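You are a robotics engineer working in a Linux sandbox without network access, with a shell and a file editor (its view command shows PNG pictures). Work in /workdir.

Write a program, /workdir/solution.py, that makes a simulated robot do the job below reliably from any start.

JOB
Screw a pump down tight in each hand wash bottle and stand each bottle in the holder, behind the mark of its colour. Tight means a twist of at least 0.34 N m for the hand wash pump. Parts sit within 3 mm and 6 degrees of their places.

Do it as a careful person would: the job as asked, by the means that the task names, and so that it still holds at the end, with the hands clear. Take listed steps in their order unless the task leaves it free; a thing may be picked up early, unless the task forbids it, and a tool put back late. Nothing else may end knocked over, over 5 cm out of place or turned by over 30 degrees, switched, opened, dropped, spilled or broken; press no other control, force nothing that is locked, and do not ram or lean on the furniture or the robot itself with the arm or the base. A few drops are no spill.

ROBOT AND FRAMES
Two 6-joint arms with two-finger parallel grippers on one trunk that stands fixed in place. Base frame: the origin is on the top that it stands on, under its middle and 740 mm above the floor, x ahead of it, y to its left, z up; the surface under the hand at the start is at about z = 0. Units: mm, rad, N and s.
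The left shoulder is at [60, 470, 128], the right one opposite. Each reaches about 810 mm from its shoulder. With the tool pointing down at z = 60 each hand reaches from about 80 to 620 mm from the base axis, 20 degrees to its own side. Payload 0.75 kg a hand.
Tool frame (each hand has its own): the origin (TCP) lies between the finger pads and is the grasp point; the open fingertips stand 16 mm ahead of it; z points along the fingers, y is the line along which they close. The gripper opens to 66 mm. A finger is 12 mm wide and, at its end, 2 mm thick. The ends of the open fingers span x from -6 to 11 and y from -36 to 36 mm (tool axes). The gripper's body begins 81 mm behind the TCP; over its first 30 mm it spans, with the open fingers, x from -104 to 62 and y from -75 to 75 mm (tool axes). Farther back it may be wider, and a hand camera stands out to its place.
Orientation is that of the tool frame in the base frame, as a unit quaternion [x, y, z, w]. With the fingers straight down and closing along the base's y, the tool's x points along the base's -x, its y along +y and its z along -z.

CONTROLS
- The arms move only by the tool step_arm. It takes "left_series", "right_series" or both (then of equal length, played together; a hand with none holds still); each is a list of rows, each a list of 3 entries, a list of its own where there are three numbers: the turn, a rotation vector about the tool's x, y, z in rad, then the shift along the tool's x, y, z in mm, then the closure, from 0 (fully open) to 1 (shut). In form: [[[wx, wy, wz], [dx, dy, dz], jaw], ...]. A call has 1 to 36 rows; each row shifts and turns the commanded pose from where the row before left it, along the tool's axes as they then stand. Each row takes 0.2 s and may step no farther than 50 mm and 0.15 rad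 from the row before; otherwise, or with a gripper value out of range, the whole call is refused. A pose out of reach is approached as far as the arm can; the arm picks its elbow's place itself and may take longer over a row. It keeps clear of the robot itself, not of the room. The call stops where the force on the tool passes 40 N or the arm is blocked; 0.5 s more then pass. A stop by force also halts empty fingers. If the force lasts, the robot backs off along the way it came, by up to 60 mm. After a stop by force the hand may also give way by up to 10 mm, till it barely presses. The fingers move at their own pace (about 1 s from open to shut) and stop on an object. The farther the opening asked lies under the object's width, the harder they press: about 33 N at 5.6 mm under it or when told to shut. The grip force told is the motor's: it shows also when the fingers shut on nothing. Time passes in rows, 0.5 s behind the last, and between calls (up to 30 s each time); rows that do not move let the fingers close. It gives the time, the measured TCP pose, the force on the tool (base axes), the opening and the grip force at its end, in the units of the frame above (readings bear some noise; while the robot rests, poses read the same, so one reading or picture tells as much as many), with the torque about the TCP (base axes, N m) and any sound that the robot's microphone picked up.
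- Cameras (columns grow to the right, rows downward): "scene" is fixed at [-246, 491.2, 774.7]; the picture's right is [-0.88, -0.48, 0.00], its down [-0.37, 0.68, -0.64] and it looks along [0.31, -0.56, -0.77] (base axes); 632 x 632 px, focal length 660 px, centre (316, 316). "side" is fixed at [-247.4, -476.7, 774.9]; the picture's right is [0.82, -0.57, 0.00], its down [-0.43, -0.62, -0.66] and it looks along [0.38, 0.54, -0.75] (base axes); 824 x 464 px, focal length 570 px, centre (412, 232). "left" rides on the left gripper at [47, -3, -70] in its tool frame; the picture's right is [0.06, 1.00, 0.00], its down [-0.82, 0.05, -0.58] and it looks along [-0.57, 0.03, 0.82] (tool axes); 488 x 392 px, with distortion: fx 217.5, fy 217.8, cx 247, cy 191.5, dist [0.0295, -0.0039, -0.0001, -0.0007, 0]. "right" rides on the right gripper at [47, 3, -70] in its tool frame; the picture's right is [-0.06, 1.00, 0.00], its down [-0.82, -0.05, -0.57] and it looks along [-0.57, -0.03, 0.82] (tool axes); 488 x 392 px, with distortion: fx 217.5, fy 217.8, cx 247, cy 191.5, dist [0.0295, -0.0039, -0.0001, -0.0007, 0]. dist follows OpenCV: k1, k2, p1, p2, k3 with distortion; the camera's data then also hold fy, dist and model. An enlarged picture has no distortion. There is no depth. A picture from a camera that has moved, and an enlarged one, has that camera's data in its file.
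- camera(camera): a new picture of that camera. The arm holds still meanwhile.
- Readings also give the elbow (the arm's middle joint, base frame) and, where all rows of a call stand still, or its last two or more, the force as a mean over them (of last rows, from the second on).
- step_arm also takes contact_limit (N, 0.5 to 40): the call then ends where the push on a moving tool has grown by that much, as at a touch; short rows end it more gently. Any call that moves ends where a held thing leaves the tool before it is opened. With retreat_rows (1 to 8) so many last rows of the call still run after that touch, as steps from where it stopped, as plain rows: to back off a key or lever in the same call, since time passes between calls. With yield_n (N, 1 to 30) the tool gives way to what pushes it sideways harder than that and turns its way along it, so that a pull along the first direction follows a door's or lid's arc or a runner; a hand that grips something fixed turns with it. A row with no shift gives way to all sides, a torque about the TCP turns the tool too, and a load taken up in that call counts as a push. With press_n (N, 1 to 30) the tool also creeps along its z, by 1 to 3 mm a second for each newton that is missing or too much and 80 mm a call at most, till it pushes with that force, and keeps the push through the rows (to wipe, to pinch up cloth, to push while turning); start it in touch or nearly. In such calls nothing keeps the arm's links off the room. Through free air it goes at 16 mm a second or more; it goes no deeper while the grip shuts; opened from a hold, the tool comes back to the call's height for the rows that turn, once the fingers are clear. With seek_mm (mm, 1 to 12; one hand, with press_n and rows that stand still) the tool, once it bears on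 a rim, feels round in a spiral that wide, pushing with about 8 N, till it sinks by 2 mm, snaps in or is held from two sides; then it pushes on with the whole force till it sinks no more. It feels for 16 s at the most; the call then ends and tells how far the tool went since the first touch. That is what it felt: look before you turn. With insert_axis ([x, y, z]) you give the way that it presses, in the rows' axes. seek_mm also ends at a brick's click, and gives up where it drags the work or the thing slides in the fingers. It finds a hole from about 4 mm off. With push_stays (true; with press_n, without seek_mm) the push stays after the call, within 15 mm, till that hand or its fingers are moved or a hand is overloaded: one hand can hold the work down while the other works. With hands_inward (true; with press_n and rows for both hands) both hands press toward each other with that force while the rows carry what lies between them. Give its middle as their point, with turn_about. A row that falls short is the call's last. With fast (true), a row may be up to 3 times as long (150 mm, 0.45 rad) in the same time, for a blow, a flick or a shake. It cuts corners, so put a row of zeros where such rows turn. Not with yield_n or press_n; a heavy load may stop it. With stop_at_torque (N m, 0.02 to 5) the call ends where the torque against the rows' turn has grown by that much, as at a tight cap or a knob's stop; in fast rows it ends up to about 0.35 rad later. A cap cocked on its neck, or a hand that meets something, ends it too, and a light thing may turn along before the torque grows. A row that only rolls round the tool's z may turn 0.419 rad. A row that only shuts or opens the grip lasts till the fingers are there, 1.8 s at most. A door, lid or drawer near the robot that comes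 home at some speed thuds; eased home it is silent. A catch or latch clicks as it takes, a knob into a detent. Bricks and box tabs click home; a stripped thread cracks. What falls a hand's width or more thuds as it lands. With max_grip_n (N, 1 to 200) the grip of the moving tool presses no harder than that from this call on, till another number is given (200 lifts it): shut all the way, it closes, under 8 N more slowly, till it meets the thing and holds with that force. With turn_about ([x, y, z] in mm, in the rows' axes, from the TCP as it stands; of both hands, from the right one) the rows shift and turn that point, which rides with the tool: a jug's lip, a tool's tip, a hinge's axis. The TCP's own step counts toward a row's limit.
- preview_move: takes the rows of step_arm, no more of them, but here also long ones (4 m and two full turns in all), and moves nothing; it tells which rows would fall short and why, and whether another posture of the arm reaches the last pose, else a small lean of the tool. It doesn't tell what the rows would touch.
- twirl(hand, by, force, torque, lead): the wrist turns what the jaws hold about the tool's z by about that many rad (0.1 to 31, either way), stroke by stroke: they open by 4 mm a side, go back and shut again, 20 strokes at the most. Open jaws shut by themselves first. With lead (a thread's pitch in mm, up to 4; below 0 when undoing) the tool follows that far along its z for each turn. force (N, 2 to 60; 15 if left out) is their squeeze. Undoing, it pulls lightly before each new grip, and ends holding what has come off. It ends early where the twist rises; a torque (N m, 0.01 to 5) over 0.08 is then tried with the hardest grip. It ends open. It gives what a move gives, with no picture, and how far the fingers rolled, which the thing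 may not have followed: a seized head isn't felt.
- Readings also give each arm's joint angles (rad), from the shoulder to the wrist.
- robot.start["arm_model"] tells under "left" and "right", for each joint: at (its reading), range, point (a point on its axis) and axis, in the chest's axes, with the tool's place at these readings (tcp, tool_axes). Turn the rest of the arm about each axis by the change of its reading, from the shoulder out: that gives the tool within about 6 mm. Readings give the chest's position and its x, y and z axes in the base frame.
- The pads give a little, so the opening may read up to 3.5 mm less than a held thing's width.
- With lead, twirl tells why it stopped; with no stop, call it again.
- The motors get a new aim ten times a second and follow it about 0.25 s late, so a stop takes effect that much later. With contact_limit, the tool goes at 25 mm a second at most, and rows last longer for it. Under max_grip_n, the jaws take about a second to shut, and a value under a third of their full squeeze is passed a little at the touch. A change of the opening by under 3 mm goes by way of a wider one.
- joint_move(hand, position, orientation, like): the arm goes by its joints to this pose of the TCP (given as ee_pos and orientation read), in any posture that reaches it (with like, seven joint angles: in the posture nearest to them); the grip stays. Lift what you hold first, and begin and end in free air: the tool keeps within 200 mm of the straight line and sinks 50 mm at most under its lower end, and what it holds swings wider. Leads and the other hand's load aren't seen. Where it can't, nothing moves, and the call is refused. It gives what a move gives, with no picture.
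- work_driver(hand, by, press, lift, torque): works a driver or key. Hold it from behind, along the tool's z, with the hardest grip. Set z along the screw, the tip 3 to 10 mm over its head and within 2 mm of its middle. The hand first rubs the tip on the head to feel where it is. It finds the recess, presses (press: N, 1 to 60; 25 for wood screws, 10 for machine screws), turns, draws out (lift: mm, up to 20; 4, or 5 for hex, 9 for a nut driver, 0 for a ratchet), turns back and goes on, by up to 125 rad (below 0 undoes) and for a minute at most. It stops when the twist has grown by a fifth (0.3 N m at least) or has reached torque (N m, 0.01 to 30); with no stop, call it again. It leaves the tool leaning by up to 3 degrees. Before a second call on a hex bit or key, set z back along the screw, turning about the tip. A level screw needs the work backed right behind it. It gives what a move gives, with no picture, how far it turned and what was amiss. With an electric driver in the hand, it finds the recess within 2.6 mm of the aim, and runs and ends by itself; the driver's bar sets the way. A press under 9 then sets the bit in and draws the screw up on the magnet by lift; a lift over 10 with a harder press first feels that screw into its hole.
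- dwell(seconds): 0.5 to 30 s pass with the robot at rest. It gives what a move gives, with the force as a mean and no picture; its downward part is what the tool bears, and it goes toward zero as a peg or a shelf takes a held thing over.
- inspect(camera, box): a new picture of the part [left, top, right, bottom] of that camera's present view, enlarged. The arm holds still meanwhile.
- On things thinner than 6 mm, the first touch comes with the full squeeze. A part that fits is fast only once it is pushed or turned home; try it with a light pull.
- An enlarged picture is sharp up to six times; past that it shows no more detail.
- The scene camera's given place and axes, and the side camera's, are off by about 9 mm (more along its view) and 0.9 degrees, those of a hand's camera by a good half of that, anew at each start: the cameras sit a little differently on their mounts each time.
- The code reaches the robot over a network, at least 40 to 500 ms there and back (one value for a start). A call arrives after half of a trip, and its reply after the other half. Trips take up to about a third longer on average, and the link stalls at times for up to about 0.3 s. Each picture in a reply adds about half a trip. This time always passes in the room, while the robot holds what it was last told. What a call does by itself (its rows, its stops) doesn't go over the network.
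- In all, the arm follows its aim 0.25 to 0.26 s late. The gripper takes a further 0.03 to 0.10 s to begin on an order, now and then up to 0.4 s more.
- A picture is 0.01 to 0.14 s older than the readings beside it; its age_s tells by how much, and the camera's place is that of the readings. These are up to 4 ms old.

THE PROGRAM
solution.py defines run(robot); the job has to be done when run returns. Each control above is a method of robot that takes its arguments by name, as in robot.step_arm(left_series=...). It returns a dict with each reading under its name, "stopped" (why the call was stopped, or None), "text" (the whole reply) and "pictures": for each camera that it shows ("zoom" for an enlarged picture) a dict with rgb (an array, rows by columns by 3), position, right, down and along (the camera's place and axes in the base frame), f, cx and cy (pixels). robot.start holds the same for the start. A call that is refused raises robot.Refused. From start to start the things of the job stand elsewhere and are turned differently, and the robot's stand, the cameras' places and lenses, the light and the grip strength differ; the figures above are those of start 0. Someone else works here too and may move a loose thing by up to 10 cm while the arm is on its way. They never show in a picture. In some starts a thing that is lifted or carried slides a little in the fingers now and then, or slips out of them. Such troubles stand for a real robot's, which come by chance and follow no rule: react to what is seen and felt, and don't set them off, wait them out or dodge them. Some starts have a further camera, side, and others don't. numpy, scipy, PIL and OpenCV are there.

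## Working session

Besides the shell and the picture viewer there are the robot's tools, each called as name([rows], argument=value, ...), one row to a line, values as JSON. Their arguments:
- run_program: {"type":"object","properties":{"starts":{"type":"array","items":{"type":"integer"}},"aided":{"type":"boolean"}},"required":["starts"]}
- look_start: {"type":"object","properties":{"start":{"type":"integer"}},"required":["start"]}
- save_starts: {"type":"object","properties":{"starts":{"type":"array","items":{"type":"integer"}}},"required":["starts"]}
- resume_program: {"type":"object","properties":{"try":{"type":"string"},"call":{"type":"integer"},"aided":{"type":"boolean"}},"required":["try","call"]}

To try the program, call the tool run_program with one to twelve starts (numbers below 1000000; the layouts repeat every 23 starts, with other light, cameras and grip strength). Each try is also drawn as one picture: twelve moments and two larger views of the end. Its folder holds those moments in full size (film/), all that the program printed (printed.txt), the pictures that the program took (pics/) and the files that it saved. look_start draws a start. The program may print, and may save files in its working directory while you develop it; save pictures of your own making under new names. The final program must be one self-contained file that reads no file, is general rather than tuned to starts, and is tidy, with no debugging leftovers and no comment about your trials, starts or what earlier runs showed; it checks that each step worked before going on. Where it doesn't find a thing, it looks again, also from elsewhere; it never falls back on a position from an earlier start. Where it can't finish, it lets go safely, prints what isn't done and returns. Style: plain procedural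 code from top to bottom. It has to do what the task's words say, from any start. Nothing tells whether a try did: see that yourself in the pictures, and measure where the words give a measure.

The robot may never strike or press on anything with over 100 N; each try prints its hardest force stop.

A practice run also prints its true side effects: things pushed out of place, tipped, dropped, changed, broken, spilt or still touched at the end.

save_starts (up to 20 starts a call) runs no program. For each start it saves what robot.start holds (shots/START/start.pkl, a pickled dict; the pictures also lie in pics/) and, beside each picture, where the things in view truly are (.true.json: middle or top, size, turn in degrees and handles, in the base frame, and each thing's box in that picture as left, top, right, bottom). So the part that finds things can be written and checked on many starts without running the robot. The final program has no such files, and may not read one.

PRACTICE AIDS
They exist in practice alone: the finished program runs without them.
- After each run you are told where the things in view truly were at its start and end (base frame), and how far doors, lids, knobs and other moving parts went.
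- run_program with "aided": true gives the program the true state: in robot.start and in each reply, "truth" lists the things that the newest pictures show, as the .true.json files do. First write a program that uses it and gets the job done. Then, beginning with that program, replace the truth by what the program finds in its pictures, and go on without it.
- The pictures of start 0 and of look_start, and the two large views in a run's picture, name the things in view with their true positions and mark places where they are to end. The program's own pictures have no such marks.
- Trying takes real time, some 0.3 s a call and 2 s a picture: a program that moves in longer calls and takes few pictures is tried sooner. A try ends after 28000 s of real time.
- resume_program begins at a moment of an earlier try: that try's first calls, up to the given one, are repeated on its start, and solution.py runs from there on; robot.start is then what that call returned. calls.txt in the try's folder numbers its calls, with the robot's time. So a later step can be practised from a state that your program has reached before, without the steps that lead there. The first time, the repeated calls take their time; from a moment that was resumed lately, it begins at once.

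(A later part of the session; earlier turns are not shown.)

```bash
cd /workdir && cat src/10_head.py src/20_kin.py src/30_move.py src/40_room.py
```

```text
"""Screws a pump into each hand wash bottle and stands each bottle in the holder.

Lengths are in mm and angles in rad. A pose is a 4 x 4 matrix in the base frame.
"""
import cv2
import numpy as np
from scipy.optimize import least_squares
from scipy.sparse.csgraph import dijkstra
from scipy.spatial.distance import cdist
from scipy.spatial.transform import Rotation

HANDS = ("left", "right")
OTHER = {"left": "right", "right": "left"}
COLOURS = ("blue", "purple")
UP = np.array([0.0, 0.0, 1.0])

# What the program knows: the robot, its last readings, each arm's state and the things found.
S = {}


class Trouble(Exception):
    """A step did not work; the message says which."""


# ---------------------------------------------------------------- geometry

def unit(v):
    return np.asarray(v, float) / np.linalg.norm(v)


def rot(v):
    return cv2.Rodrigues(np.asarray(v, float))[0]


def pose(R, p):
    T = np.eye(4)
    T[:3, :3], T[:3, 3] = R, p
    return T


def inv(T):
    return pose(T[:3, :3].T, -T[:3, :3].T @ T[:3, 3])


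def apply(T, P):
    return np.asarray(P, float) @ T[:3, :3].T + T[:3, 3]


def twist(v):
    """The pose that turns by the rotation vector v[:3] and shifts by v[3:]."""
    return pose(rot(v[:3]), v[3:])


def untwist(T):
    return np.r_[Rotation.from_matrix(T[:3, :3]).as_rotvec(), T[:3, 3]]


def frame(p, z, x):
    """The pose at p with its z along z and its x as near to x as may be."""
    z = unit(z)
    x = unit(np.asarray(x, float) - z * np.dot(x, z))
    return pose(np.c_[x, np.cross(z, x), z], p)


def flat(x, y, yaw=0.0, z=0.0):
    return pose(rot([0, 0, yaw]), [x, y, z])


def moved(T, shift):
    return pose(T[:3, :3], T[:3, 3] + shift)


def heading(angle):
    return np.array([np.cos(angle), np.sin(angle), 0.0])


def bearing(v):
    return np.arctan2(v[1], v[0])


def wrap(angle):
    return (angle + np.pi) % (2 * np.pi) - np.pi


def levelled(T):
    return flat(T[0, 3], T[1, 3], bearing(T[:3, 0]))


def lean(T):
    return np.arccos(np.clip(T[2, 2], -1, 1))


# ---------------------------------------------------------------- the arms' kinematics

SHOULDER = {"left": np.array([60.0, 470.0, 128.0]), "right": np.array([60.0, -470.0, 128.0])}
SENSE = {"left": -1.0, "right": 1.0}
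UPPER_ARM = np.array([59.55, 0.0, 300.0])
FOREARM, WRIST_TO_TCP = 300.0, 199.8
# The joints' ranges, less a margin; the wrist's bend also keeps off its singular zero.
LOW = np.array([-2.9, -1.7, 0.15, -2.95, 0.25, -2.98])
HIGH = np.array([2.9, 1.17, 3.0, 2.95, 2.15, 2.98])
OPEN = 66.0


def turns(axis, angles):
    R = np.zeros((len(angles), 3, 3))
    i, j = (axis + 1) % 3, (axis + 2) % 3
    R[:, axis, axis] = 1
    R[:, i, i] = R[:, j, j] = np.cos(angles)
    R[:, j, i] = np.sin(angles)
    R[:, i, j] = -np.sin(angles)
    return R


def chain(hand, Q):
    """Tool poses, elbows and wrists for rows of joint angles."""
    Q, s = np.atleast_2d(Q), SENSE[hand]
    R = turns(2, s * Q[:, 0]) @ turns(1, Q[:, 1])
    elbow = SHOULDER[hand] + R @ UPPER_ARM
    R = R @ turns(1, Q[:, 2])
    wrist = elbow + FOREARM * R[:, :, 2]
    T = np.tile(np.eye(4), (len(Q), 1, 1))
    T[:, :3, :3] = R @ turns(2, s * Q[:, 3]) @ turns(1, Q[:, 4]) @ turns(2, s * Q[:, 5])
    T[:, :3, 3] = wrist + WRIST_TO_TCP * T[:, :3, 2]
    base = S[hand]["base"]
    return base @ T, apply(base, elbow), apply(base, wrist)


def fk(hand, q):
    return chain(hand, q)[0][0]


def ik(hand, T):
    """Rows of joint angles (elbow up, wrist bent forward) for tool poses; NaN out of reach."""
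    T, s = inv(S[hand]["base"]) @ np.reshape(T, (-1, 4, 4)), SENSE[hand]
    w = T[:, :3, 3] - WRIST_TO_TCP * T[:, :3, 2] - SHOULDER[hand]
    d, upper = np.linalg.norm(w, axis=1), np.linalg.norm(UPPER_ARM)
    yaw, slope = np.arctan2(w[:, 1], w[:, 0]), np.arccos(w[:, 2] / d)
    with np.errstate(invalid="ignore"):
        q2 = slope - np.arccos((upper ** 2 + d ** 2 - FOREARM ** 2) / (2 * upper * d))
        fore = slope + np.arccos((FOREARM ** 2 + d ** 2 - upper ** 2) / (2 * FOREARM * d))
    q2 -= np.arctan2(UPPER_ARM[0], UPPER_ARM[2])
    M = turns(1, -fore) @ turns(2, -yaw) @ T[:, :3, :3]
    return np.c_[s * yaw, q2, fore - q2, s * np.arctan2(M[:, 1, 2], M[:, 0, 2]),
                 np.arccos(np.clip(M[:, 2, 2], -1, 1)), s * np.arctan2(M[:, 2, 1], -M[:, 2, 0])]


def slack(hand, Q):
    """How far each row of true joint angles is from its nearest limit; below 0 out of reach."""
    Q = np.atleast_2d(Q) - S[hand]["offset"]
    return np.nan_to_num(np.minimum(Q - LOW, HIGH - Q).min(1), nan=-1.0)


def motor_angles(hand):
    """The joints as the motors read them, made finer by the TCP's reading."""
    now = S["now"]
    q = np.array(now[hand + "_joint angles"])[[0, 1, 3, 4, 5, 6]]
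    P = chain(hand, q + np.r_[np.zeros((1, 6)), 1e-4 * np.eye(6)])[0][:, :3, 3]
    J = (P[1:] - P[0]).T / 1e-4
    miss = apply(S[hand]["base"], now[hand + "_ee_pos"]) - P[0]
    return q + J.T @ np.linalg.solve(J @ J.T + 1e4 * np.eye(3), miss)


def angles(hand):
    return motor_angles(hand) + S[hand]["offset"]


def tool(hand):
    return fk(hand, angles(hand))


def width(hand):
    return S["now"][hand + "_grip_width"]


# ---------------------------------------------------------------- moving the soft joints

# How far each joint trails its command through friction.
FRICTION = np.array([4.0, 9.0, 8.5, 4.0, 2.5, 5.0]) * 1e-3


def sag(hand, Q):
    """How far the shoulder and the elbow come to rest below their commands."""
    T, elbow, wrist = chain(hand, Q)
    out = np.c_[np.cos(SENSE[hand] * Q[:, 0]), np.sin(SENSE[hand] * Q[:, 0])]
    e, w, t = (((P - SHOULDER[hand])[:, :2] * out).sum(1) for P in (elbow, wrist, T[:, :3, 3]))
    load = 0.35 * S[hand]["laden"]
    forearm = (1.25 + load) * (w - e) + (0.38 + load) * (t - w)
    drop = np.zeros_like(Q)
    drop[:, 1] = 2.4e-5 * ((2.25 + load) * e + forearm)
    drop[:, 2] = 2.6e-5 * forearm
    return drop


def rest_command(hand):
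    """The command under which the arm would rest where it is now."""
    q = motor_angles(hand)
    return q - sag(hand, q[None])[0]


def step(hand, rows, **options):
    S["now"] = S["robot"].step_arm(**{hand + "_series": rows}, **options)
    return S["now"]["stopped"]


def follow(hand, Q, **options):
    """Runs through rows of true joint angles, one in 0.2 s. Returns why it stopped, or None."""
    arm = S[hand]
    Q = np.atleast_2d(Q) - arm["offset"]
    last, commands = motor_angles(hand), [arm["command"]]
    for q, drop in zip(Q, sag(hand, Q)):
        arm["drag"] = np.clip(arm["drag"] + 4 * (q - last), -FRICTION, FRICTION)
        commands.append(q - drop + arm["drag"])
        last = q
    T = chain(hand, np.array(commands))[0]
    rows = []
    for a, b in zip(T, T[1:]):
        d = untwist(inv(a) @ b)
        n = int(max(np.linalg.norm(d[:3]) / 0.145, np.linalg.norm(d[3:]) / 49)) + 1
        for k in range(n):
            shift = rot(-d[:3] * k / n) @ d[3:] / n
            rows.append([(d[:3] / n).tolist(), shift.tolist(), arm["jaw"]])
    for i in range(0, len(rows), 36):
        stopped = step(hand, rows[i:i + 36], **options)
        if stopped:
            arm["command"], arm["drag"] = rest_command(hand), np.zeros(6)
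            return stopped
    arm["command"] = commands[-1]
    return None


def paced(hand, Q, speed):
    """Rows along a path of joint angles, at speed mm a row, with a soft start and stop."""
    Q = np.array(Q)
    T = chain(hand, Q)[0]
    length = np.maximum(np.linalg.norm(np.diff(T[:, :3, 3], axis=0), axis=1),
                        260 * np.abs(np.diff(Q, axis=0)).max(1))
    along = np.r_[0, np.cumsum(length + 1e-9)]
    n = int(np.ceil(along[-1] / speed)) + 3
    k = np.arange(n)
    s = np.cumsum(np.minimum(1, np.minimum((k + 1) / 2.5, ((n - k) / 4) ** 1.5)))
    return np.array([np.interp(s / s[-1] * along[-1], along, column) for column in Q.T]).T


def line(hand, A, B):
    """Joint angles along the straight line from one tool pose to another."""
    d = untwist(inv(A) @ B)
    n = int(max(np.linalg.norm(d[:3]) / 0.06, np.linalg.norm(d[3:]) / 10)) + 2
    return ik(hand, [A @ twist(d * t) for t in np.linspace(0, 1, n)])


def settle(hand, q, within=1.0):
    """Nudges an arm in free air till its TCP is that near to where the joint angles put it."""
    for _ in range(4):
        error = angles(hand) - q
        miss = np.linalg.norm(tool(hand)[:3, 3] - fk(hand, q)[:3, 3])
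        if S.get('verbose'): log('  settle',hand,tool(hand)[:3,3]-fk(hand,q)[:3,3],error*1000,*ft(hand))
        if miss < within and np.abs(error).max() < 0.02:
            return
        if miss > 2.5 or np.abs(error).max() > 0.02:
            S[hand]["command"] = S[hand]["command"] + 0.8 * error
        follow(hand, [q, q])
    if np.linalg.norm(tool(hand)[:3, 3] - fk(hand, q)[:3, 3]) > 6:
        raise Trouble(f"the {hand} arm does not get to where it is sent")


def slide(hand, T, speed=10, within=None, **options):
    """Moves the tool along a straight line. Returns why it stopped, or None."""
    Q = line(hand, tool(hand), T)
    if slack(hand, Q).min() < -0.04:
        raise Trouble(f"a pose is out of the {hand} arm's reach")
    stopped = follow(hand, paced(hand, Q, speed), **options)
    if within and not stopped:
        settle(hand, Q[-1], within)
    return stopped


def set_jaws(hand, opening, **options):
    """Opens or shuts the fingers, and returns the opening that they come to."""
    S[hand]["jaw"] = 1 - opening / OPEN
    still = [[0, 0, 0], [0, 0, 0], S[hand]["jaw"]]
    step(hand, [still], **options)
    for _ in range(4):
        before = width(hand)
        step(hand, [still])
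        if abs(width(hand) - before) < 0.4:
            break
    return width(hand)


# ---------------------------------------------------------------- keeping clear

# Balls (x, y, z, radius) that cover the gripper's body, a bottle and a pump in their own frames.
# A bottle's frame is at its foot. A pump's is amid its collar, z to the head and x along the nozzle.
BALLS = {
    "gripper": [(x, y, -90, 20) for x in (-8, 10) for y in (-58, -29, 0, 29, 58)]
    + [(52, 0, -86, 12), (48, 0, -100, 14), (0, 0, -125, 32), (0, 0, -165, 35), (0, 0, -200, 38),
       (-42, 0, -122, 20), (-80, 10, -122, 27), (-80, -10, -122, 27), (-98, 0, -126, 15)],
    "bottle": [(18 * np.cos(a), 18 * np.sin(a), 12, 12) for a in np.arange(6) * np.pi / 3]
    + [(0, 0, 36, 31), (0, 0, 66, 31), (0, 0, 100, 16)],
    "pump": [(0, 0, 0, 17), (0, 0, 22, 13), (18, 0, 25, 8), (36, 0, 23, 8), (0, 0, -22, 8),
             (0, 0, -38, 5), (1, 0, -53, 4), (2, 0, -68, 4), (3, 0, -83, 4), (4, 0, -97, 4)],
}
FINGER = [(1, 2, 11, 5), (1, 4, 0, 7), (1, 9, -14, 11), (-9, 14, -30, 11), (9, 14, -30, 11),
          (-16, 18, -46, 12), (16, 18, -46, 12), (-21, 20, -61, 12), (21, 20, -61, 12)]
ARM_BALLS = 11
HOLDER_HALF = np.array([95.0, 50.0, 14.0])
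LEAFLET_HALF = np.array([210.0, 97.0, 133.0])
LEAFLET_FACE = unit([0.0, -265.0, 160.0])


def kind(name):
    return name.split()[-1]


def placed(T, name):
    """The balls (x, y, z, radius) of a thing at T; those of a bottle include the pump that is in it."""
    balls = np.array(BALLS[kind(name)], float)
    if name in S["collar"]:
        balls = np.r_[balls, np.add(BALLS["pump"][:4], [0, 0, S["collar"][name], 0])]
    return np.c_[apply(T, balls[:, :3]), balls[:, 3]]


def where(name):
    """A thing's pose, also while it is carried."""
    for hand in HANDS:
        if name in S[hand]["load"]:
            return tool(hand) @ S[hand]["load"][name]
    return S["things"][name]


def arm_balls(hand, Q, opening=OPEN, loaded=True):
    """Centres (for each row of joint angles) and radii of balls that cover an arm and its load."""
    T, elbow, wrist = chain(hand, Q)
    fingers = [(x, side * (opening / 2 + y), z, r) for x, y, z, r in FINGER for side in (-1, 1)]
    loads = [placed(held, name) for name, held in S[hand]["load"].items() if loaded]
    balls = np.vstack([fingers, BALLS["gripper"], *loads])
    P = balls[:, :3] @ T[:, :3, :3].transpose(0, 2, 1) + T[:, None, :3, 3]
    upper = SHOULDER[hand] + np.linspace(0.5, 1, 4)[:, None] * (elbow - SHOULDER[hand])[:, None]
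    fore = elbow[:, None] + np.linspace(0.1, 0.9, 7)[:, None] * (wrist - elbow)[:, None]
    return np.concatenate([P, upper, fore], 1), np.r_[balls[:, 3], [50] * 4, [36] * 7]


def beyond(D):
    """The distance from a solid, given how far points lie outside each pair of its faces."""
    return np.linalg.norm(np.maximum(D, 0), axis=-1) + np.minimum(D.max(-1), 0)


def room_gap(P, skip=()):
    """Distances of points from the wall, the robot's stand, the holder and the leaflet."""
    foot, mast = np.array([0.0, 0.0, 90.0]), np.array([-160.0, 0.0, 470.0])
    along = np.clip((P - foot) @ mast / (mast @ mast), 0, 1.3)
    gaps = [630 - P[..., 0], 600 - np.abs(P[..., 1]),
            np.linalg.norm(P - foot - along[..., None] * mast, axis=-1) - 26]
    side = np.abs(P[..., 1]) - SHOULDER["left"][1]
    from_mast, from_shoulder = np.hypot(P[..., 0], P[..., 1]), np.hypot(P[..., 0] - SHOULDER["left"][0], side)
    for out, top in ((from_mast - 48, 100), (from_shoulder - 104, 12), (from_shoulder - 63, 80),
                     (from_shoulder - 42, 160), (np.maximum(np.abs(side) - 46, P[..., 0]), 54)):
        gaps.append(beyond(np.stack([out, P[..., 2] - top], -1)))
    for name, half in (("holder", HOLDER_HALF), ("leaflet", LEAFLET_HALF)):
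        if name in S["things"] and name not in skip:
            L = apply(inv(S["things"][name]), P)
            gap = beyond(np.abs(L - half[2] * UP) - half)
            if name == "leaflet":
                gap = np.maximum(gap, (L + [0, half[1], 0]) @ LEAFLET_FACE)
            gaps.append(gap)
    return np.min(gaps, 0)


def clearance(hand, Q, skip=(), opening=OPEN, other=None):
    """The arm's least distance from anything, for rows of joint angles.

    skip names things, "table" or "arm" (the other one) to leave out; other is where that arm is.
    """
    P, radii = arm_balls(hand, np.nan_to_num(Q), opening)
    gap = room_gap(P, skip)
    q, own = np.nan_to_num(np.atleast_2d(Q)), P[:, :-ARM_BALLS] - SHOULDER[hand]
    upper = (turns(2, SENSE[hand] * q[:, 0]) @ turns(1, q[:, 1]))[:, None, :, 2]
    along = np.clip((own * upper).sum(-1, keepdims=True), 0, UPPER_ARM[2])
    gap[:, :-ARM_BALLS] = np.minimum(gap[:, :-ARM_BALLS], np.linalg.norm(own - along * upper, axis=-1) - 25)
    if "table" not in skip:
        gap = np.minimum(gap, P[..., 2] - S["floor"])
    carried = [name for h in HANDS for name in S[h]["load"]]
    balls = [placed(T, name) for name, T in S["things"].items()
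             if kind(name) in BALLS and name not in skip and name not in carried]
    if "arm" not in skip:
        centres, sizes = arm_balls(OTHER[hand], angles(OTHER[hand]) if other is None else other)
        balls.append(np.c_[centres[0], sizes])
    if balls:
        balls = np.vstack(balls)
        near = (cdist(P.reshape(-1, 3), balls[:, :3]) - balls[:, 3]).min(1)
        gap = np.minimum(gap, near.reshape(gap.shape))
    return (gap - radii).min(1)


def leeway(hand, poses, skip=(), opening=OPEN, other=None):
    """The clearance at tool poses; less where a joint nears its limit, and below 0 out of reach."""
    Q = ik(hand, np.array(poses))
    room = 250 * slack(hand, Q)
    reached = room > 0
    if reached.any():
        room[reached] = np.minimum(room[reached], clearance(hand, Q[reached], skip, opening, other))
    return room


def route(hand, ends, margin, skip=(), joints=np.asarray):
    """Legs of a path that keeps the margin, except near its two ends, as rows of joint angles.

    The ends are joint angles, or any other numbers that the function joints turns into such.
    """
    ends, opening = np.array(ends), 32.0 if S[hand]["load"] else width(hand)
    at_ends = clearance(hand, joints(ends), skip, opening) - 2

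    def between(a, b):
        return np.linspace(a, b, int(np.abs(b - a).max() / 0.035) + 2)

    def free(a, b):
        X = between(a, b)
        Q, need = joints(X), np.minimum(margin, (at_ends + 50 * cdist(X, ends, "chebyshev")).min(1))
        return (slack(hand, Q).min() > -0.05 and np.abs(np.diff(Q, axis=0)).max() < 0.4 and
                all((clearance(hand, Q[k::3], skip, opening) >= need[k::3]).all() for k in range(min(3, len(Q)))))

    if free(*ends):
        return [joints(between(*ends))]
    random, size = S["random"], ends.shape[1]
    along = np.clip(random.uniform(-0.4, 1.4, (500, 1)), 0, 1)
    spread = random.normal(0, 1, (500, size)) * random.uniform(0.05, 0.6, (500, 1))
    nodes = ends[0] + along * (ends[1] - ends[0]) + spread
    nodes = nodes[slack(hand, joints(nodes)) > 0]
    nodes = np.r_[ends, nodes[clearance(hand, joints(nodes), skip, opening) > margin][:110]]
    weighed = nodes * [1, 1, 0.6, 0.5, 0.5, 0.3][:size]
    cost, checked = cdist(weighed, weighed) + 0.1, set()
    for _ in range(200):
        length, before = dijkstra(cost, indices=0, return_predecessors=True)
        if np.isinf(length[1]):
            break
        path = [1]
        while path[0] != 0:
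            path.insert(0, before[path[0]])
        for i, j in zip(path, path[1:]):
            if (i, j) not in checked and not free(nodes[i], nodes[j]):
                cost[i, j] = cost[j, i] = np.inf
                break
            checked.add((i, j))
        else:
            return [joints(between(nodes[i], nodes[j])) for i, j in zip(path, path[1:])]
    raise Trouble(f"the {hand} arm finds no free way")


def run_legs(hand, legs, speed):
    """Runs along the legs of a route, at speed mm a row."""
    stopped = follow(hand, np.vstack([paced(hand, leg, speed) for leg in legs] + [legs[-1][-1]]))
    if stopped:
        raise Trouble(f"the {hand} arm was stopped on its way: {stopped}")
    settle(hand, legs[-1][-1], 3.0)


def travel(hand, goal, speed=36, margin=22.0, skip=()):
    """Takes the arm through free air to a row of joint angles."""
    if slack(hand, goal)[0] < -0.04:
        raise Trouble(f"a pose is out of the {hand} arm's reach")
    if np.abs(angles(hand) - goal).max() > 0.02:
        run_legs(hand, route(hand, [angles(hand), goal], margin, skip), speed)
```

```bash
cd /workdir && cat src/50_see.py src/55_find.py src/60_cal.py
```

```text
# ---------------------------------------------------------------- pictures

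def given_eye(data):
    return frame(data["position"], data["along"], data["right"])


def eye(camera):
    """Where a camera truly is now."""
    return tool(camera) @ S[camera]["mount"] if camera in HANDS else S["fixed"][camera]


def pixels(view, P):
    C = apply(inv(view["eye"]), P)
    xy = C[..., :2] / np.maximum(C[..., 2:], 1.0)
    if "dist" in view:
        r2 = np.minimum((xy ** 2).sum(-1, keepdims=True), 4)
        xy = xy * (1 + view["dist"][0] * r2 + view["dist"][1] * r2 ** 2)
    return xy * [view["f"], view.get("fy", view["f"])] + [view["cx"] - 0.5, view["cy"] - 0.5]


def blank_view(camera, at=None):
    """A view without a picture: the camera as it stands, or with its arm at those joint angles."""
    view = dict(S["lens"][camera], camera=camera, eye=eye(camera))
    mast = [(-160 * t, 0, 90 + 470 * t, 25) for t in np.arange(0, 1.3, 0.05)]
    blockers = [mast, [(0, 0, 30, 50), (0, 0, 70, 50)]]
    for hand in HANDS:
        q = angles(hand) if at is None or hand != camera else at
        P, radii = arm_balls(hand, q, width(hand), loaded=False)
        blockers.append(np.c_[P[0], radii + 1.5][:2 * len(FINGER) if hand == camera else None])
        if hand == camera:
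            view.update(angles=q - S[hand]["offset"], eye=fk(hand, q) @ S[hand]["mount"])
    view["blockers"] = np.vstack(blockers)
    return view


def developed(view, data):
    """The view with a picture's lens data and with the cues that the things show in."""
    view = {key: view[key] for key in ("camera", "eye", "angles", "blockers") if key in view}
    view.update({key: data[key] for key in ("rgb", "f", "fy", "cx", "cy", "dist") if key in data})
    r, g, b = cv2.split(cv2.GaussianBlur(data["rgb"].astype(np.float32), (0, 0), 0.8))
    view.update(light=(r + g + b) / 3, white=np.minimum(np.minimum(r, g), b),
                blue=(g + b) / 2 - r, purple=(r + b) / 2 - g)
    return view


def picture(camera, points=None):
    """A new view; with points, enlarged to the part that holds them."""
    view = blank_view(camera)
    if points is not None:
        size = np.array(view["rgb"].shape[1::-1])
        uv = np.clip(pixels(view, points), 0, size)
        half = np.clip((uv.max(0) - uv.min(0)) / 2, size.min() / 12, size / 2)
        centre = np.clip((uv.max(0) + uv.min(0)) / 2, half, size - half)
        box = np.r_[centre - half, centre + half].round().astype(int).tolist()
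        return developed(view, S["robot"].inspect(camera=camera, box=box)["pictures"]["zoom"])
    return developed(view, S["robot"].camera(camera=camera)["pictures"][camera])


def visible(view, P, own=()):
    """Which points lie in the picture and are hidden by nothing but the things named in own."""
    uv, size = pixels(view, P), view["rgb"].shape[1::-1]
    seen = (uv > 3).all(1) & (uv < np.subtract(size, 4)).all(1)
    balls = np.vstack([view["blockers"]] + [placed(where(name), name) for name in S["things"]
                                            if kind(name) in BALLS and name not in own])
    origin = view["eye"][:3, 3]
    length = np.linalg.norm(P - origin, axis=1, keepdims=True)
    to_balls = balls[:, :3] - origin
    along = (P - origin) / length @ to_balls.T
    off2 = (to_balls ** 2).sum(1) - along ** 2
    seen &= ~((off2 < balls[:, 3] ** 2) & (along > 0) & (along < length + 2)).any(1)
    return seen & ((P - origin) @ view["eye"][:3, 2] > 10)


def sample(image, uv):
    uv = uv.astype(np.float32)
    return cv2.remap(image, uv[..., 0], uv[..., 1], cv2.INTER_LINEAR, borderMode=cv2.BORDER_REPLICATE)


# ---------------------------------------------------------------- the things' shapes

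def rings(*profile):
    """Points on level circles, each given as (radius, z) or (radius, z, x, y)."""
    a = np.arange(40) * np.pi / 20
    return np.vstack([np.c_[x + r * np.cos(a), y + r * np.sin(a), np.full(40, z)]
                      for r, z, x, y in (np.r_[ring, 0, 0][:4] for ring in profile)])


def oblong(x, y, half_x, half_y, z):
    return np.array([[x + i * half_x, y + j * half_y, z] for i in (-1, 1) for j in (-1, 1)], float)


POCKETS = {"blue": np.array([-47.5, 5.85]), "purple": np.array([47.5, 5.85])}
POCKET_FLOOR, HOLDER_TOP = 7.0, 28.0
PUMP_TOP = [
    rings((16, -8.6), (16, 6.5), (14.8, 7.7)),
    rings((12, 24), (12, 27.5), (11, 28.5)),
    rings((9.6, 8), (9.6, 12)),
    rings((7.7, 12), (7.7, 15)),
    rings((6.8, 15), (6.8, 24)),
    np.array([[x, side * y, z] for x, y, z in ((2.4, 10.2, 28.5), (2.4, 10.2, 26.5), (42, 2.5, 28.2), (42, 2.5, 26.5),
                                               (6, 1.7, 20.5), (41.5, 1.7, 20.5)) for side in (-1, 1)], float),
]
PUMP_TUBE = [
    rings((6.2, -8), (6.2, -29), (3.3, -35.3)),
    rings((3.3, -33), (3.3, -40.4)),
    rings((2.3, -41), (2.3, -61, 0.6, 0)),
    rings((2.3, -61, 0.6, 0), (2.3, -81, 2, 0)),
    rings((2.3, -81, 2, 0), (2.3, -99.5, 4, 0)),
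]
BOTTLE_PARTS = [
    rings((29.3, 30.1), (29.3, 63.4)),
    rings((28.1, 63.4), (28.1, 72), (26.4, 78), (25.5, 84), (22.3, 89), (15.5, 93), (13, 94.9)),
    rings((12.6, 96), (12.6, 111.4)),
]


def shape(name):
    """A thing as groups of convex parts. A group's outline is an edge in its cue, of that sign."""
    if name == "holder":
        groups = [([oblong(0, 0, 94.75, 49.8, 27.5)], "light", 1)]
        for colour, (x, y) in POCKETS.items():
            groups += [([oblong(x, -37, 19.9, 5.4, 28.0)], colour, 1), ([rings((30.4, 26.5, x, y))], "light", -1)]
        return groups
    if name == "leaflet":
        return [([np.r_[oblong(0, -97, 210, 0, 2), oblong(0, 63, 210, 0, 265)]], "white", 1)]
    if kind(name) != "bottle":
        return [(PUMP_TOP if name == "pump top" else PUMP_TOP + PUMP_TUBE, "white", 1)]
    if name in S["collar"]:
        return [(BOTTLE_PARTS[:2], name.split()[0], 1), ([P + S["collar"][name] * UP for P in PUMP_TOP], "white", 1)]
    return [(BOTTLE_PARTS, name.split()[0], 1)]


def corners(name, T, margin):
    """Points round a thing, that far out from it."""
    P = apply(T, np.vstack([part for parts, _, _ in shape(name) for part in parts]))
    return np.vstack([P + margin * side * axis for axis in np.eye(3) for side in (-1, 1)])


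def rim(view, T, P, spacing):
    """Points along a convex part's outline in a view, their normals, and the half-planes round it."""
    uv = pixels(view, apply(T, P))
    a = cv2.convexHull(uv.astype(np.float32), returnPoints=False).ravel()
    b = np.roll(a, -1)
    along = np.r_[0, np.cumsum(np.linalg.norm(P[b] - P[a], axis=1) + 1e-6)]
    count = int(np.clip(along[-1] / spacing, 6, 120))
    s = (np.arange(count) + 0.5) * along[-1] / count
    i = np.searchsorted(along, s) - 1
    d = uv[b] - uv[a]
    out = np.c_[d[:, 1], -d[:, 0]] / (np.linalg.norm(d, axis=1, keepdims=True) + 1e-9)
    points = P[a[i]] + (P[b[i]] - P[a[i]]) * ((s - along[i]) / np.diff(along)[i])[:, None]
    return points, out[i], (out, (out * uv[a]).sum(1))


def outline(view, name, T, spacing=2.5):
    """Each group's outline in a view: points, outward normals, cue and sign. Later groups lie in front."""
    groups, hulls = [], []
    for parts, cue, sign in shape(name)[::-1]:
        points, normals, own = zip(*(rim(view, T, P, spacing) for P in parts))
        owner = len(hulls) + np.repeat(np.arange(len(parts)), [len(P) for P in points])
        points, normals, hulls = np.vstack(points), np.vstack(normals), hulls + list(own)
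        beside = pixels(view, apply(T, points)) + 2 * normals
        keep = np.all([(owner == k) | ((beside @ out.T - limit).max(1) > 0)
                       for k, (out, limit) in enumerate(hulls)], 0)
        groups.append((points[keep], normals[keep], cue, sign))
    return groups


def outline_points(view, name, T, spacing=2.5):
    return apply(T, np.vstack([group[0] for group in outline(view, name, T, spacing)]))


def edges(view, name, T, reach, own=()):
    """The edges within reach (mm) of a thing's outline: model points, normals, pixels, weights, scale."""
    found = []
    for X, n, cue, sign in outline(view, name, T):
        seen = visible(view, apply(T, X), (name, *own))
        if not seen.any():
            continue
        X, n = X[seen], n[seen]
        uv = pixels(view, apply(T, X))
        scale = view["f"] / apply(inv(view["eye"]) @ T, X)[:, 2]
        window = np.maximum(reach * scale, 2.0)
        stride, s = np.maximum(window / 10, 0.5), np.arange(-14, 15)
        profile = sign * sample(view[cue], uv[:, None] + n[:, None] * np.outer(stride, s)[..., None])
        drop = cv2.filter2D(profile, -1, np.array([[1, 1.2, 0.8, 0, -0.8, -1.2, -1]]) / 3)[:, 3:-3]
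        a, b, c, s = drop[:, :-2], drop[:, 1:-1], drop[:, 2:], s[4:-4]
        peaks = b * (b >= np.maximum(a, c)) * np.exp(-0.5 * np.outer(stride / window, s) ** 2)
        best = np.arange(len(X)), peaks.argmax(1)
        offset = (s[best[1]] + np.clip(0.5 * (a - c) / np.minimum(a - 2 * b + c, -1e-6), -1, 1)[best]) * stride
        least = 1.0 if cue in COLOURS else 2.0 if sign < 0 else 4.0
        weight = np.clip(peaks[best] / least / 2 - 0.5, 0, 1)
        found.append(np.c_[X, n, uv + n * offset[:, None], weight, scale])
    return np.vstack(found) if found else np.zeros((0, 9))


def fit(view, name, start, spread, reaches, pivot=None, own=()):
    """Turns and shifts a thing in the pivot's frame, by about spread, till its outline lies on edges.

    Returns the pose, the share of the visible outline that was found, the number of points in
    view and the information matrix.
    """
    if pivot is None:
        pivot = pose(np.eye(3), start[:3, 3])

    def nudged(d):
        return pivot @ twist(d) @ inv(pivot) @ start

    def misses(d):
        return ((pixels(view, apply(nudged(d), E[:, :3])) - E[:, 5:7]) * E[:, 3:5]).sum(1)

    d = np.zeros(6)
    for reach in reaches:
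        E = edges(view, name, nudged(d), reach, own)
        if len(E) < 12:
            return start, 0.0, len(E), None
        prior, scale = len(E) / 25 / np.maximum(spread, 1e-6) ** 2, E[:, 8]
        J = np.array([(misses(d + h) - misses(d)) / h.sum() for h in np.diag([1e-4] * 3 + [1e-2] * 3)]).T
        for _ in range(4):
            r = misses(d)
            w = E[:, 7] / (1 + (r / np.maximum(reach * scale / 3, 0.6)) ** 2) / np.maximum(scale / 2, 1) ** 2
            A = J.T @ (J * w[:, None])
            d = d - np.linalg.solve(A + np.diag(prior), J.T @ (w * r) + prior * d)
    near = np.abs(misses(d)) < np.maximum(0.9 * scale, 1.0)
    return nudged(d), (near * E[:, 7]).mean(), len(E), A


# ---------------------------------------------------------------- finding things

# For each kind of thing: the height of its plan view, the plan's cell, the step in yaw, how far
# (turns, then shifts) it may be from a rough find, and the share of its outline
# that has to show.
SEARCH = {
    "holder": (27.5, 4.0, 0.1, [0.02, 0.02, 0.1, 20, 20, 2], 0.6),
    "leaflet": (8.0, 4.0, 0.05, [0.02, 0.02, 0.1, 25, 25, 3], 0.7),
    "bottle": (60.0, 3.0, 7.0, [0.005, 0.005, 0, 20, 20, 0.3], 0.55),
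    "pump": (15.0, 3.0, 0.1, [0.015, 0.015, 0.15, 10, 10, 1.5], 0.55),
}
TABLE = np.array([[-85.0, -560.0], [600.0, 560.0]])


def resting(name):
    """The poses in which a thing rests on the table, but for its place and yaw."""
    if kind(name) != "pump":
        return [np.eye(4)]
    return [frame([0, 0, 15.8], [-1, 0, 0], [0, side * np.cos(0.32), -np.sin(0.32)]) for side in (-1, 1)]


def pocket(bottle):
    """The pose in which a bottle is to end: in its pocket, with the nozzle as the leaflet shows it."""
    return levelled(S["things"]["holder"]) @ flat(*POCKETS[bottle.split()[0]], 0, POCKET_FLOOR)


def at_rest(name, T):
    """The pose nearest to T in which a thing rests on the table, or a bottle in its pocket."""
    if name in S["tight"] and "holder" in S["things"] and np.linalg.norm((T - pocket(name))[:2, 3]) < 20:
        return moved(levelled(T), POCKET_FLOOR * UP)
    if kind(name) != "pump":
        return levelled(T)
    poses = [flat(T[0, 3], T[1, 3], bearing(-T[:3, 2])) @ rest for rest in resting(name)]
    return max(poses, key=lambda rest: rest[:3, 0] @ T[:3, 0])


def stencil(name, T, cell):
    """Weights that add up to a thing's contrast against its surroundings, as seen from above."""
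    if name == "leaflet":
        parts = [oblong(0, -85, 210, 11, 0)]
    else:
        parts = shape(name)[0][0]
    half = int(max(np.linalg.norm(apply(T, P)[:, :2], axis=1).max() for P in parts) / cell) + 8
    inside = np.zeros((2 * half + 1,) * 2, np.uint8)
    for P in parts:
        hull = cv2.convexHull((16 * (apply(T, P)[:, :2] / cell + half)).astype(np.int32))
        cv2.fillConvexPoly(inside, hull, 1, shift=4)
    away = cv2.distanceTransform(1 - inside, cv2.DIST_L2, 3)
    outside = (away > 1.2) & (away < 6)
    if name == "leaflet":
        x, y = (np.indices(inside.shape)[::-1] - half) * cell
        outside &= x * T[0, 1] + y * T[1, 1] < -78
    return (inside / inside.sum() - outside / outside.sum()).astype(np.float32)


def rough_finds(view, name, near, radius):
    """The poses, best first, at which a plan view of the table looks most like the thing."""
    level, cell, yaw_step = SEARCH[kind(name)][:3]
    rim = radius + (260 if name == "leaflet" else 130)
    low, high = np.maximum(TABLE[0], near - rim), np.minimum(TABLE[1], near + rim)
    x, y = np.meshgrid(*(np.arange(a, b, cell) for a, b in zip(low, high)))
    P = np.dstack([x, y, np.full(x.shape, level)])
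    coarse = P[1::4, 1::4]
    seen = visible(view, coarse.reshape(-1, 3), list(S["things"])).reshape(coarse.shape[:2])
    if name != "leaflet" and "leaflet" in S["things"]:
        seen &= ~behind_leaflet(view, coarse)
    seen = cv2.resize(seen.astype(np.uint8), x.shape[::-1], interpolation=cv2.INTER_NEAREST) > 0
    if seen.sum() < 100:
        return []
    uv, cue = pixels(view, P), shape(name)[0][1]
    plan, light = sample(view[cue], uv), sample(view["light"], uv)
    if cue in COLOURS:
        plan = plan / (light + 15)
        plan = (plan - np.median(plan[seen])) / 0.3
    else:
        plan = np.log((plan + 10) / (np.percentile(plan[seen], 30) + 10)) / (1.5 if cue == "white" else 1.1)
    plan = np.where(seen, np.clip(plan, 0, 1), 0.3).astype(np.float32)
    poses = [flat(0, 0, yaw) @ rest for rest in resting(name) for yaw in np.arange(0, 2 * np.pi, yaw_step)]
    if name == "leaflet":
        poses = [T for T in poses if T[0, 1] > 0.5]
    best, which = np.full(x.shape, -1.0), np.zeros(x.shape, int)
    for k, T in enumerate(poses):
        score = cv2.filter2D(plan, -1, stencil(name, T, cell), borderType=cv2.BORDER_REPLICATE)
        which[score > best] = k
        best = np.maximum(best, score)
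    best[np.hypot(x - near[0], y - near[1]) > radius] = -1
    finds, least = [], max(0.2, 0.55 * best.max())
    while len(finds) < 4 and best.max() > least:
        at = np.unravel_index(best.argmax(), best.shape)
        finds.append(moved(poses[which[at]], [x[at], y[at], 0]))
        best[np.hypot(x - x[at], y - y[at]) < 25] = -1
    if name == "holder":
        finds = [T @ flat(0, 0, yaw) for T in finds for yaw in (0, np.pi)]
    return finds


def behind_leaflet(view, P):
    """Which points the leaflet covers in a view."""
    face = apply(S["things"]["leaflet"], shape("leaflet")[0][0][0])
    hull = cv2.convexHull(pixels(view, face).astype(np.float32))[:, 0]
    sides, to = np.roll(hull, -1, 0) - hull, pixels(view, P)[..., None, :] - hull
    return (sides[:, 0] * to[..., 1] - sides[:, 1] * to[..., 0] > 0).all(-1)


def nozzle_found(view, bottle, T):
    """A bottle's pose, turned to where a view shows its pump's nozzle, if that is plainly elsewhere."""
    poses = [T @ flat(0, 0, turn) for turn in np.arange(0, 2 * np.pi, 0.2)]
    scores = []
    for turned in poses:
        E = edges(view, "pump top", moved(turned, S["collar"][bottle] * UP), 2.5, [bottle])
        scores.append(E[E[:, 0] > 17, 7].sum())
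    return poses[np.argmax(scores)] if max(scores) > 1.2 * scores[0] + 3 else T


def match(view, name, T, spread=None):
    """Fits a thing that should be about at T. Returns what fit does, or None if it is not there."""
    *_, usual, share = SEARCH[kind(name)]
    reaches = (7, 5, 3, 2, 1.5) if kind(name) == "pump" else (16, 11, 7, 4, 2.5, 1.5)
    spread = np.array(usual if spread is None else spread, float)
    result = fit(view, name, at_rest(name, T), spread, reaches)
    if name in S["collar"]:
        spread[2] = 0.2
        result = fit(view, name, at_rest(name, nozzle_found(view, name, result[0])), spread, reaches[2:])
    twins = [where(other) for other in S["things"] if other != name and kind(other) == kind(name) == "pump"]
    apart = all(np.linalg.norm(result[0][:3, 3] - twin[:3, 3]) > 30 for twin in twins)
    enough = result[2] > 0.45 * len(outline_points(view, name, result[0]))
    return result if result[1] > share and enough and apart else None


def find(view, name, near=(200.0, 0.0), radius=700.0, spread=None):
    """Looks for a thing on the table in one view. Returns what fit does, or None."""
    best = None
    for T in rough_finds(view, name, np.array(near[:2]), radius):
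        result = match(view, name, T, spread)
        if result and (best is None or result[1] * result[2] > 1.05 * best[1] * best[2]):
            best = result
        if best and best[1] > (0.93 if name == "holder" else 0.8):
            break
    return best


# ---------------------------------------------------------------- learning where the hands truly are

# Where each hand's camera is meant to sit in the tool's frame.
MOUNT = {"left": frame([47.25, -2.9, -70.5], [-0.5744, 0.035, 0.8178], [0.0606, 0.9982, 0]),
         "right": frame([47.25, 2.9, -70.5], [-0.5744, -0.035, 0.8178], [-0.0606, 0.9982, 0])}
# How far an arm may be off: its joints' zeros, its camera's mount and its foot.
ARM_SPREAD = np.r_[0.02, 0.012, 0.012, 0.05, 0.015, 0.05, [0.01] * 3, [6.0] * 3, [0.008] * 3, [2.0] * 3]


def set_errors(hand, v):
    foot = flat(*SHOULDER[hand][:2])
    S[hand].update(errors=v.copy(), offset=v[:6].copy(), mount=MOUNT[hand] @ twist(v[6:12]),
                   base=foot @ twist(v[12:]) @ inv(foot))


def sighting(view, T, information, era):
    """The holder as a hand saw it. era counts how often the holder had been moved by then."""
    floor = np.diag([0.001] * 3 + [0.25] * 3) ** 2
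    turned = np.kron(np.eye(2), T[:3, :3])
    doubt = 0.15 * turned.T @ np.linalg.inv(information + 1e-3 * np.eye(6)) @ turned + floor
    return dict(hand=view["camera"], angles=view["angles"], seen=inv(view["eye"]) @ T, era=era,
                weights=np.linalg.cholesky(np.linalg.inv(doubt)).T)


def solve_arms(sightings):
    """Finds both arms' errors and the holder's place together. Returns each sighting's misfit."""
    hands, Q, seen, eras, weights = (np.array([s[key] for s in sightings])
                                     for key in ("hand", "angles", "seen", "era", "weights"))
    spread = np.r_[ARM_SPREAD, ARM_SPREAD, [1, 300, 300] * (eras.max() + 1)]
    holder = levelled(S["things"]["holder"])

    def misses(v):
        eyes = np.zeros_like(seen)
        for hand, errors in zip(HANDS, v[:36].reshape(2, 18)):
            set_errors(hand, errors)
            eyes[hands == hand] = chain(hand, Q[hands == hand] + errors[:6])[0] @ S[hand]["mount"]
        places = np.array([holder @ flat(x, y, yaw) for yaw, x, y in v[36:].reshape(-1, 3)])
        D = np.linalg.inv(eyes @ seen) @ places[eras]
        d = np.c_[Rotation.from_matrix(D[:, :3, :3]).as_rotvec(), D[:, :3, 3]]
        return np.r_[np.einsum("nij,nj->ni", weights, d).ravel(), v / spread]

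    v = np.r_[S["left"]["errors"], S["right"]["errors"], np.zeros(len(spread) - 36)]
    for loss, steps in (("linear", 3), ("cauchy", 8)):
        v = least_squares(misses, v, x_scale=spread, loss=loss, f_scale=2.5, max_nfev=steps, method="dogbox").x
    misfit = np.sqrt((misses(v)[:6 * len(sightings)].reshape(-1, 6) ** 2).mean(1))
    S["things"]["holder"] = holder @ flat(v[-2], v[-1], v[-3])
    return misfit
```

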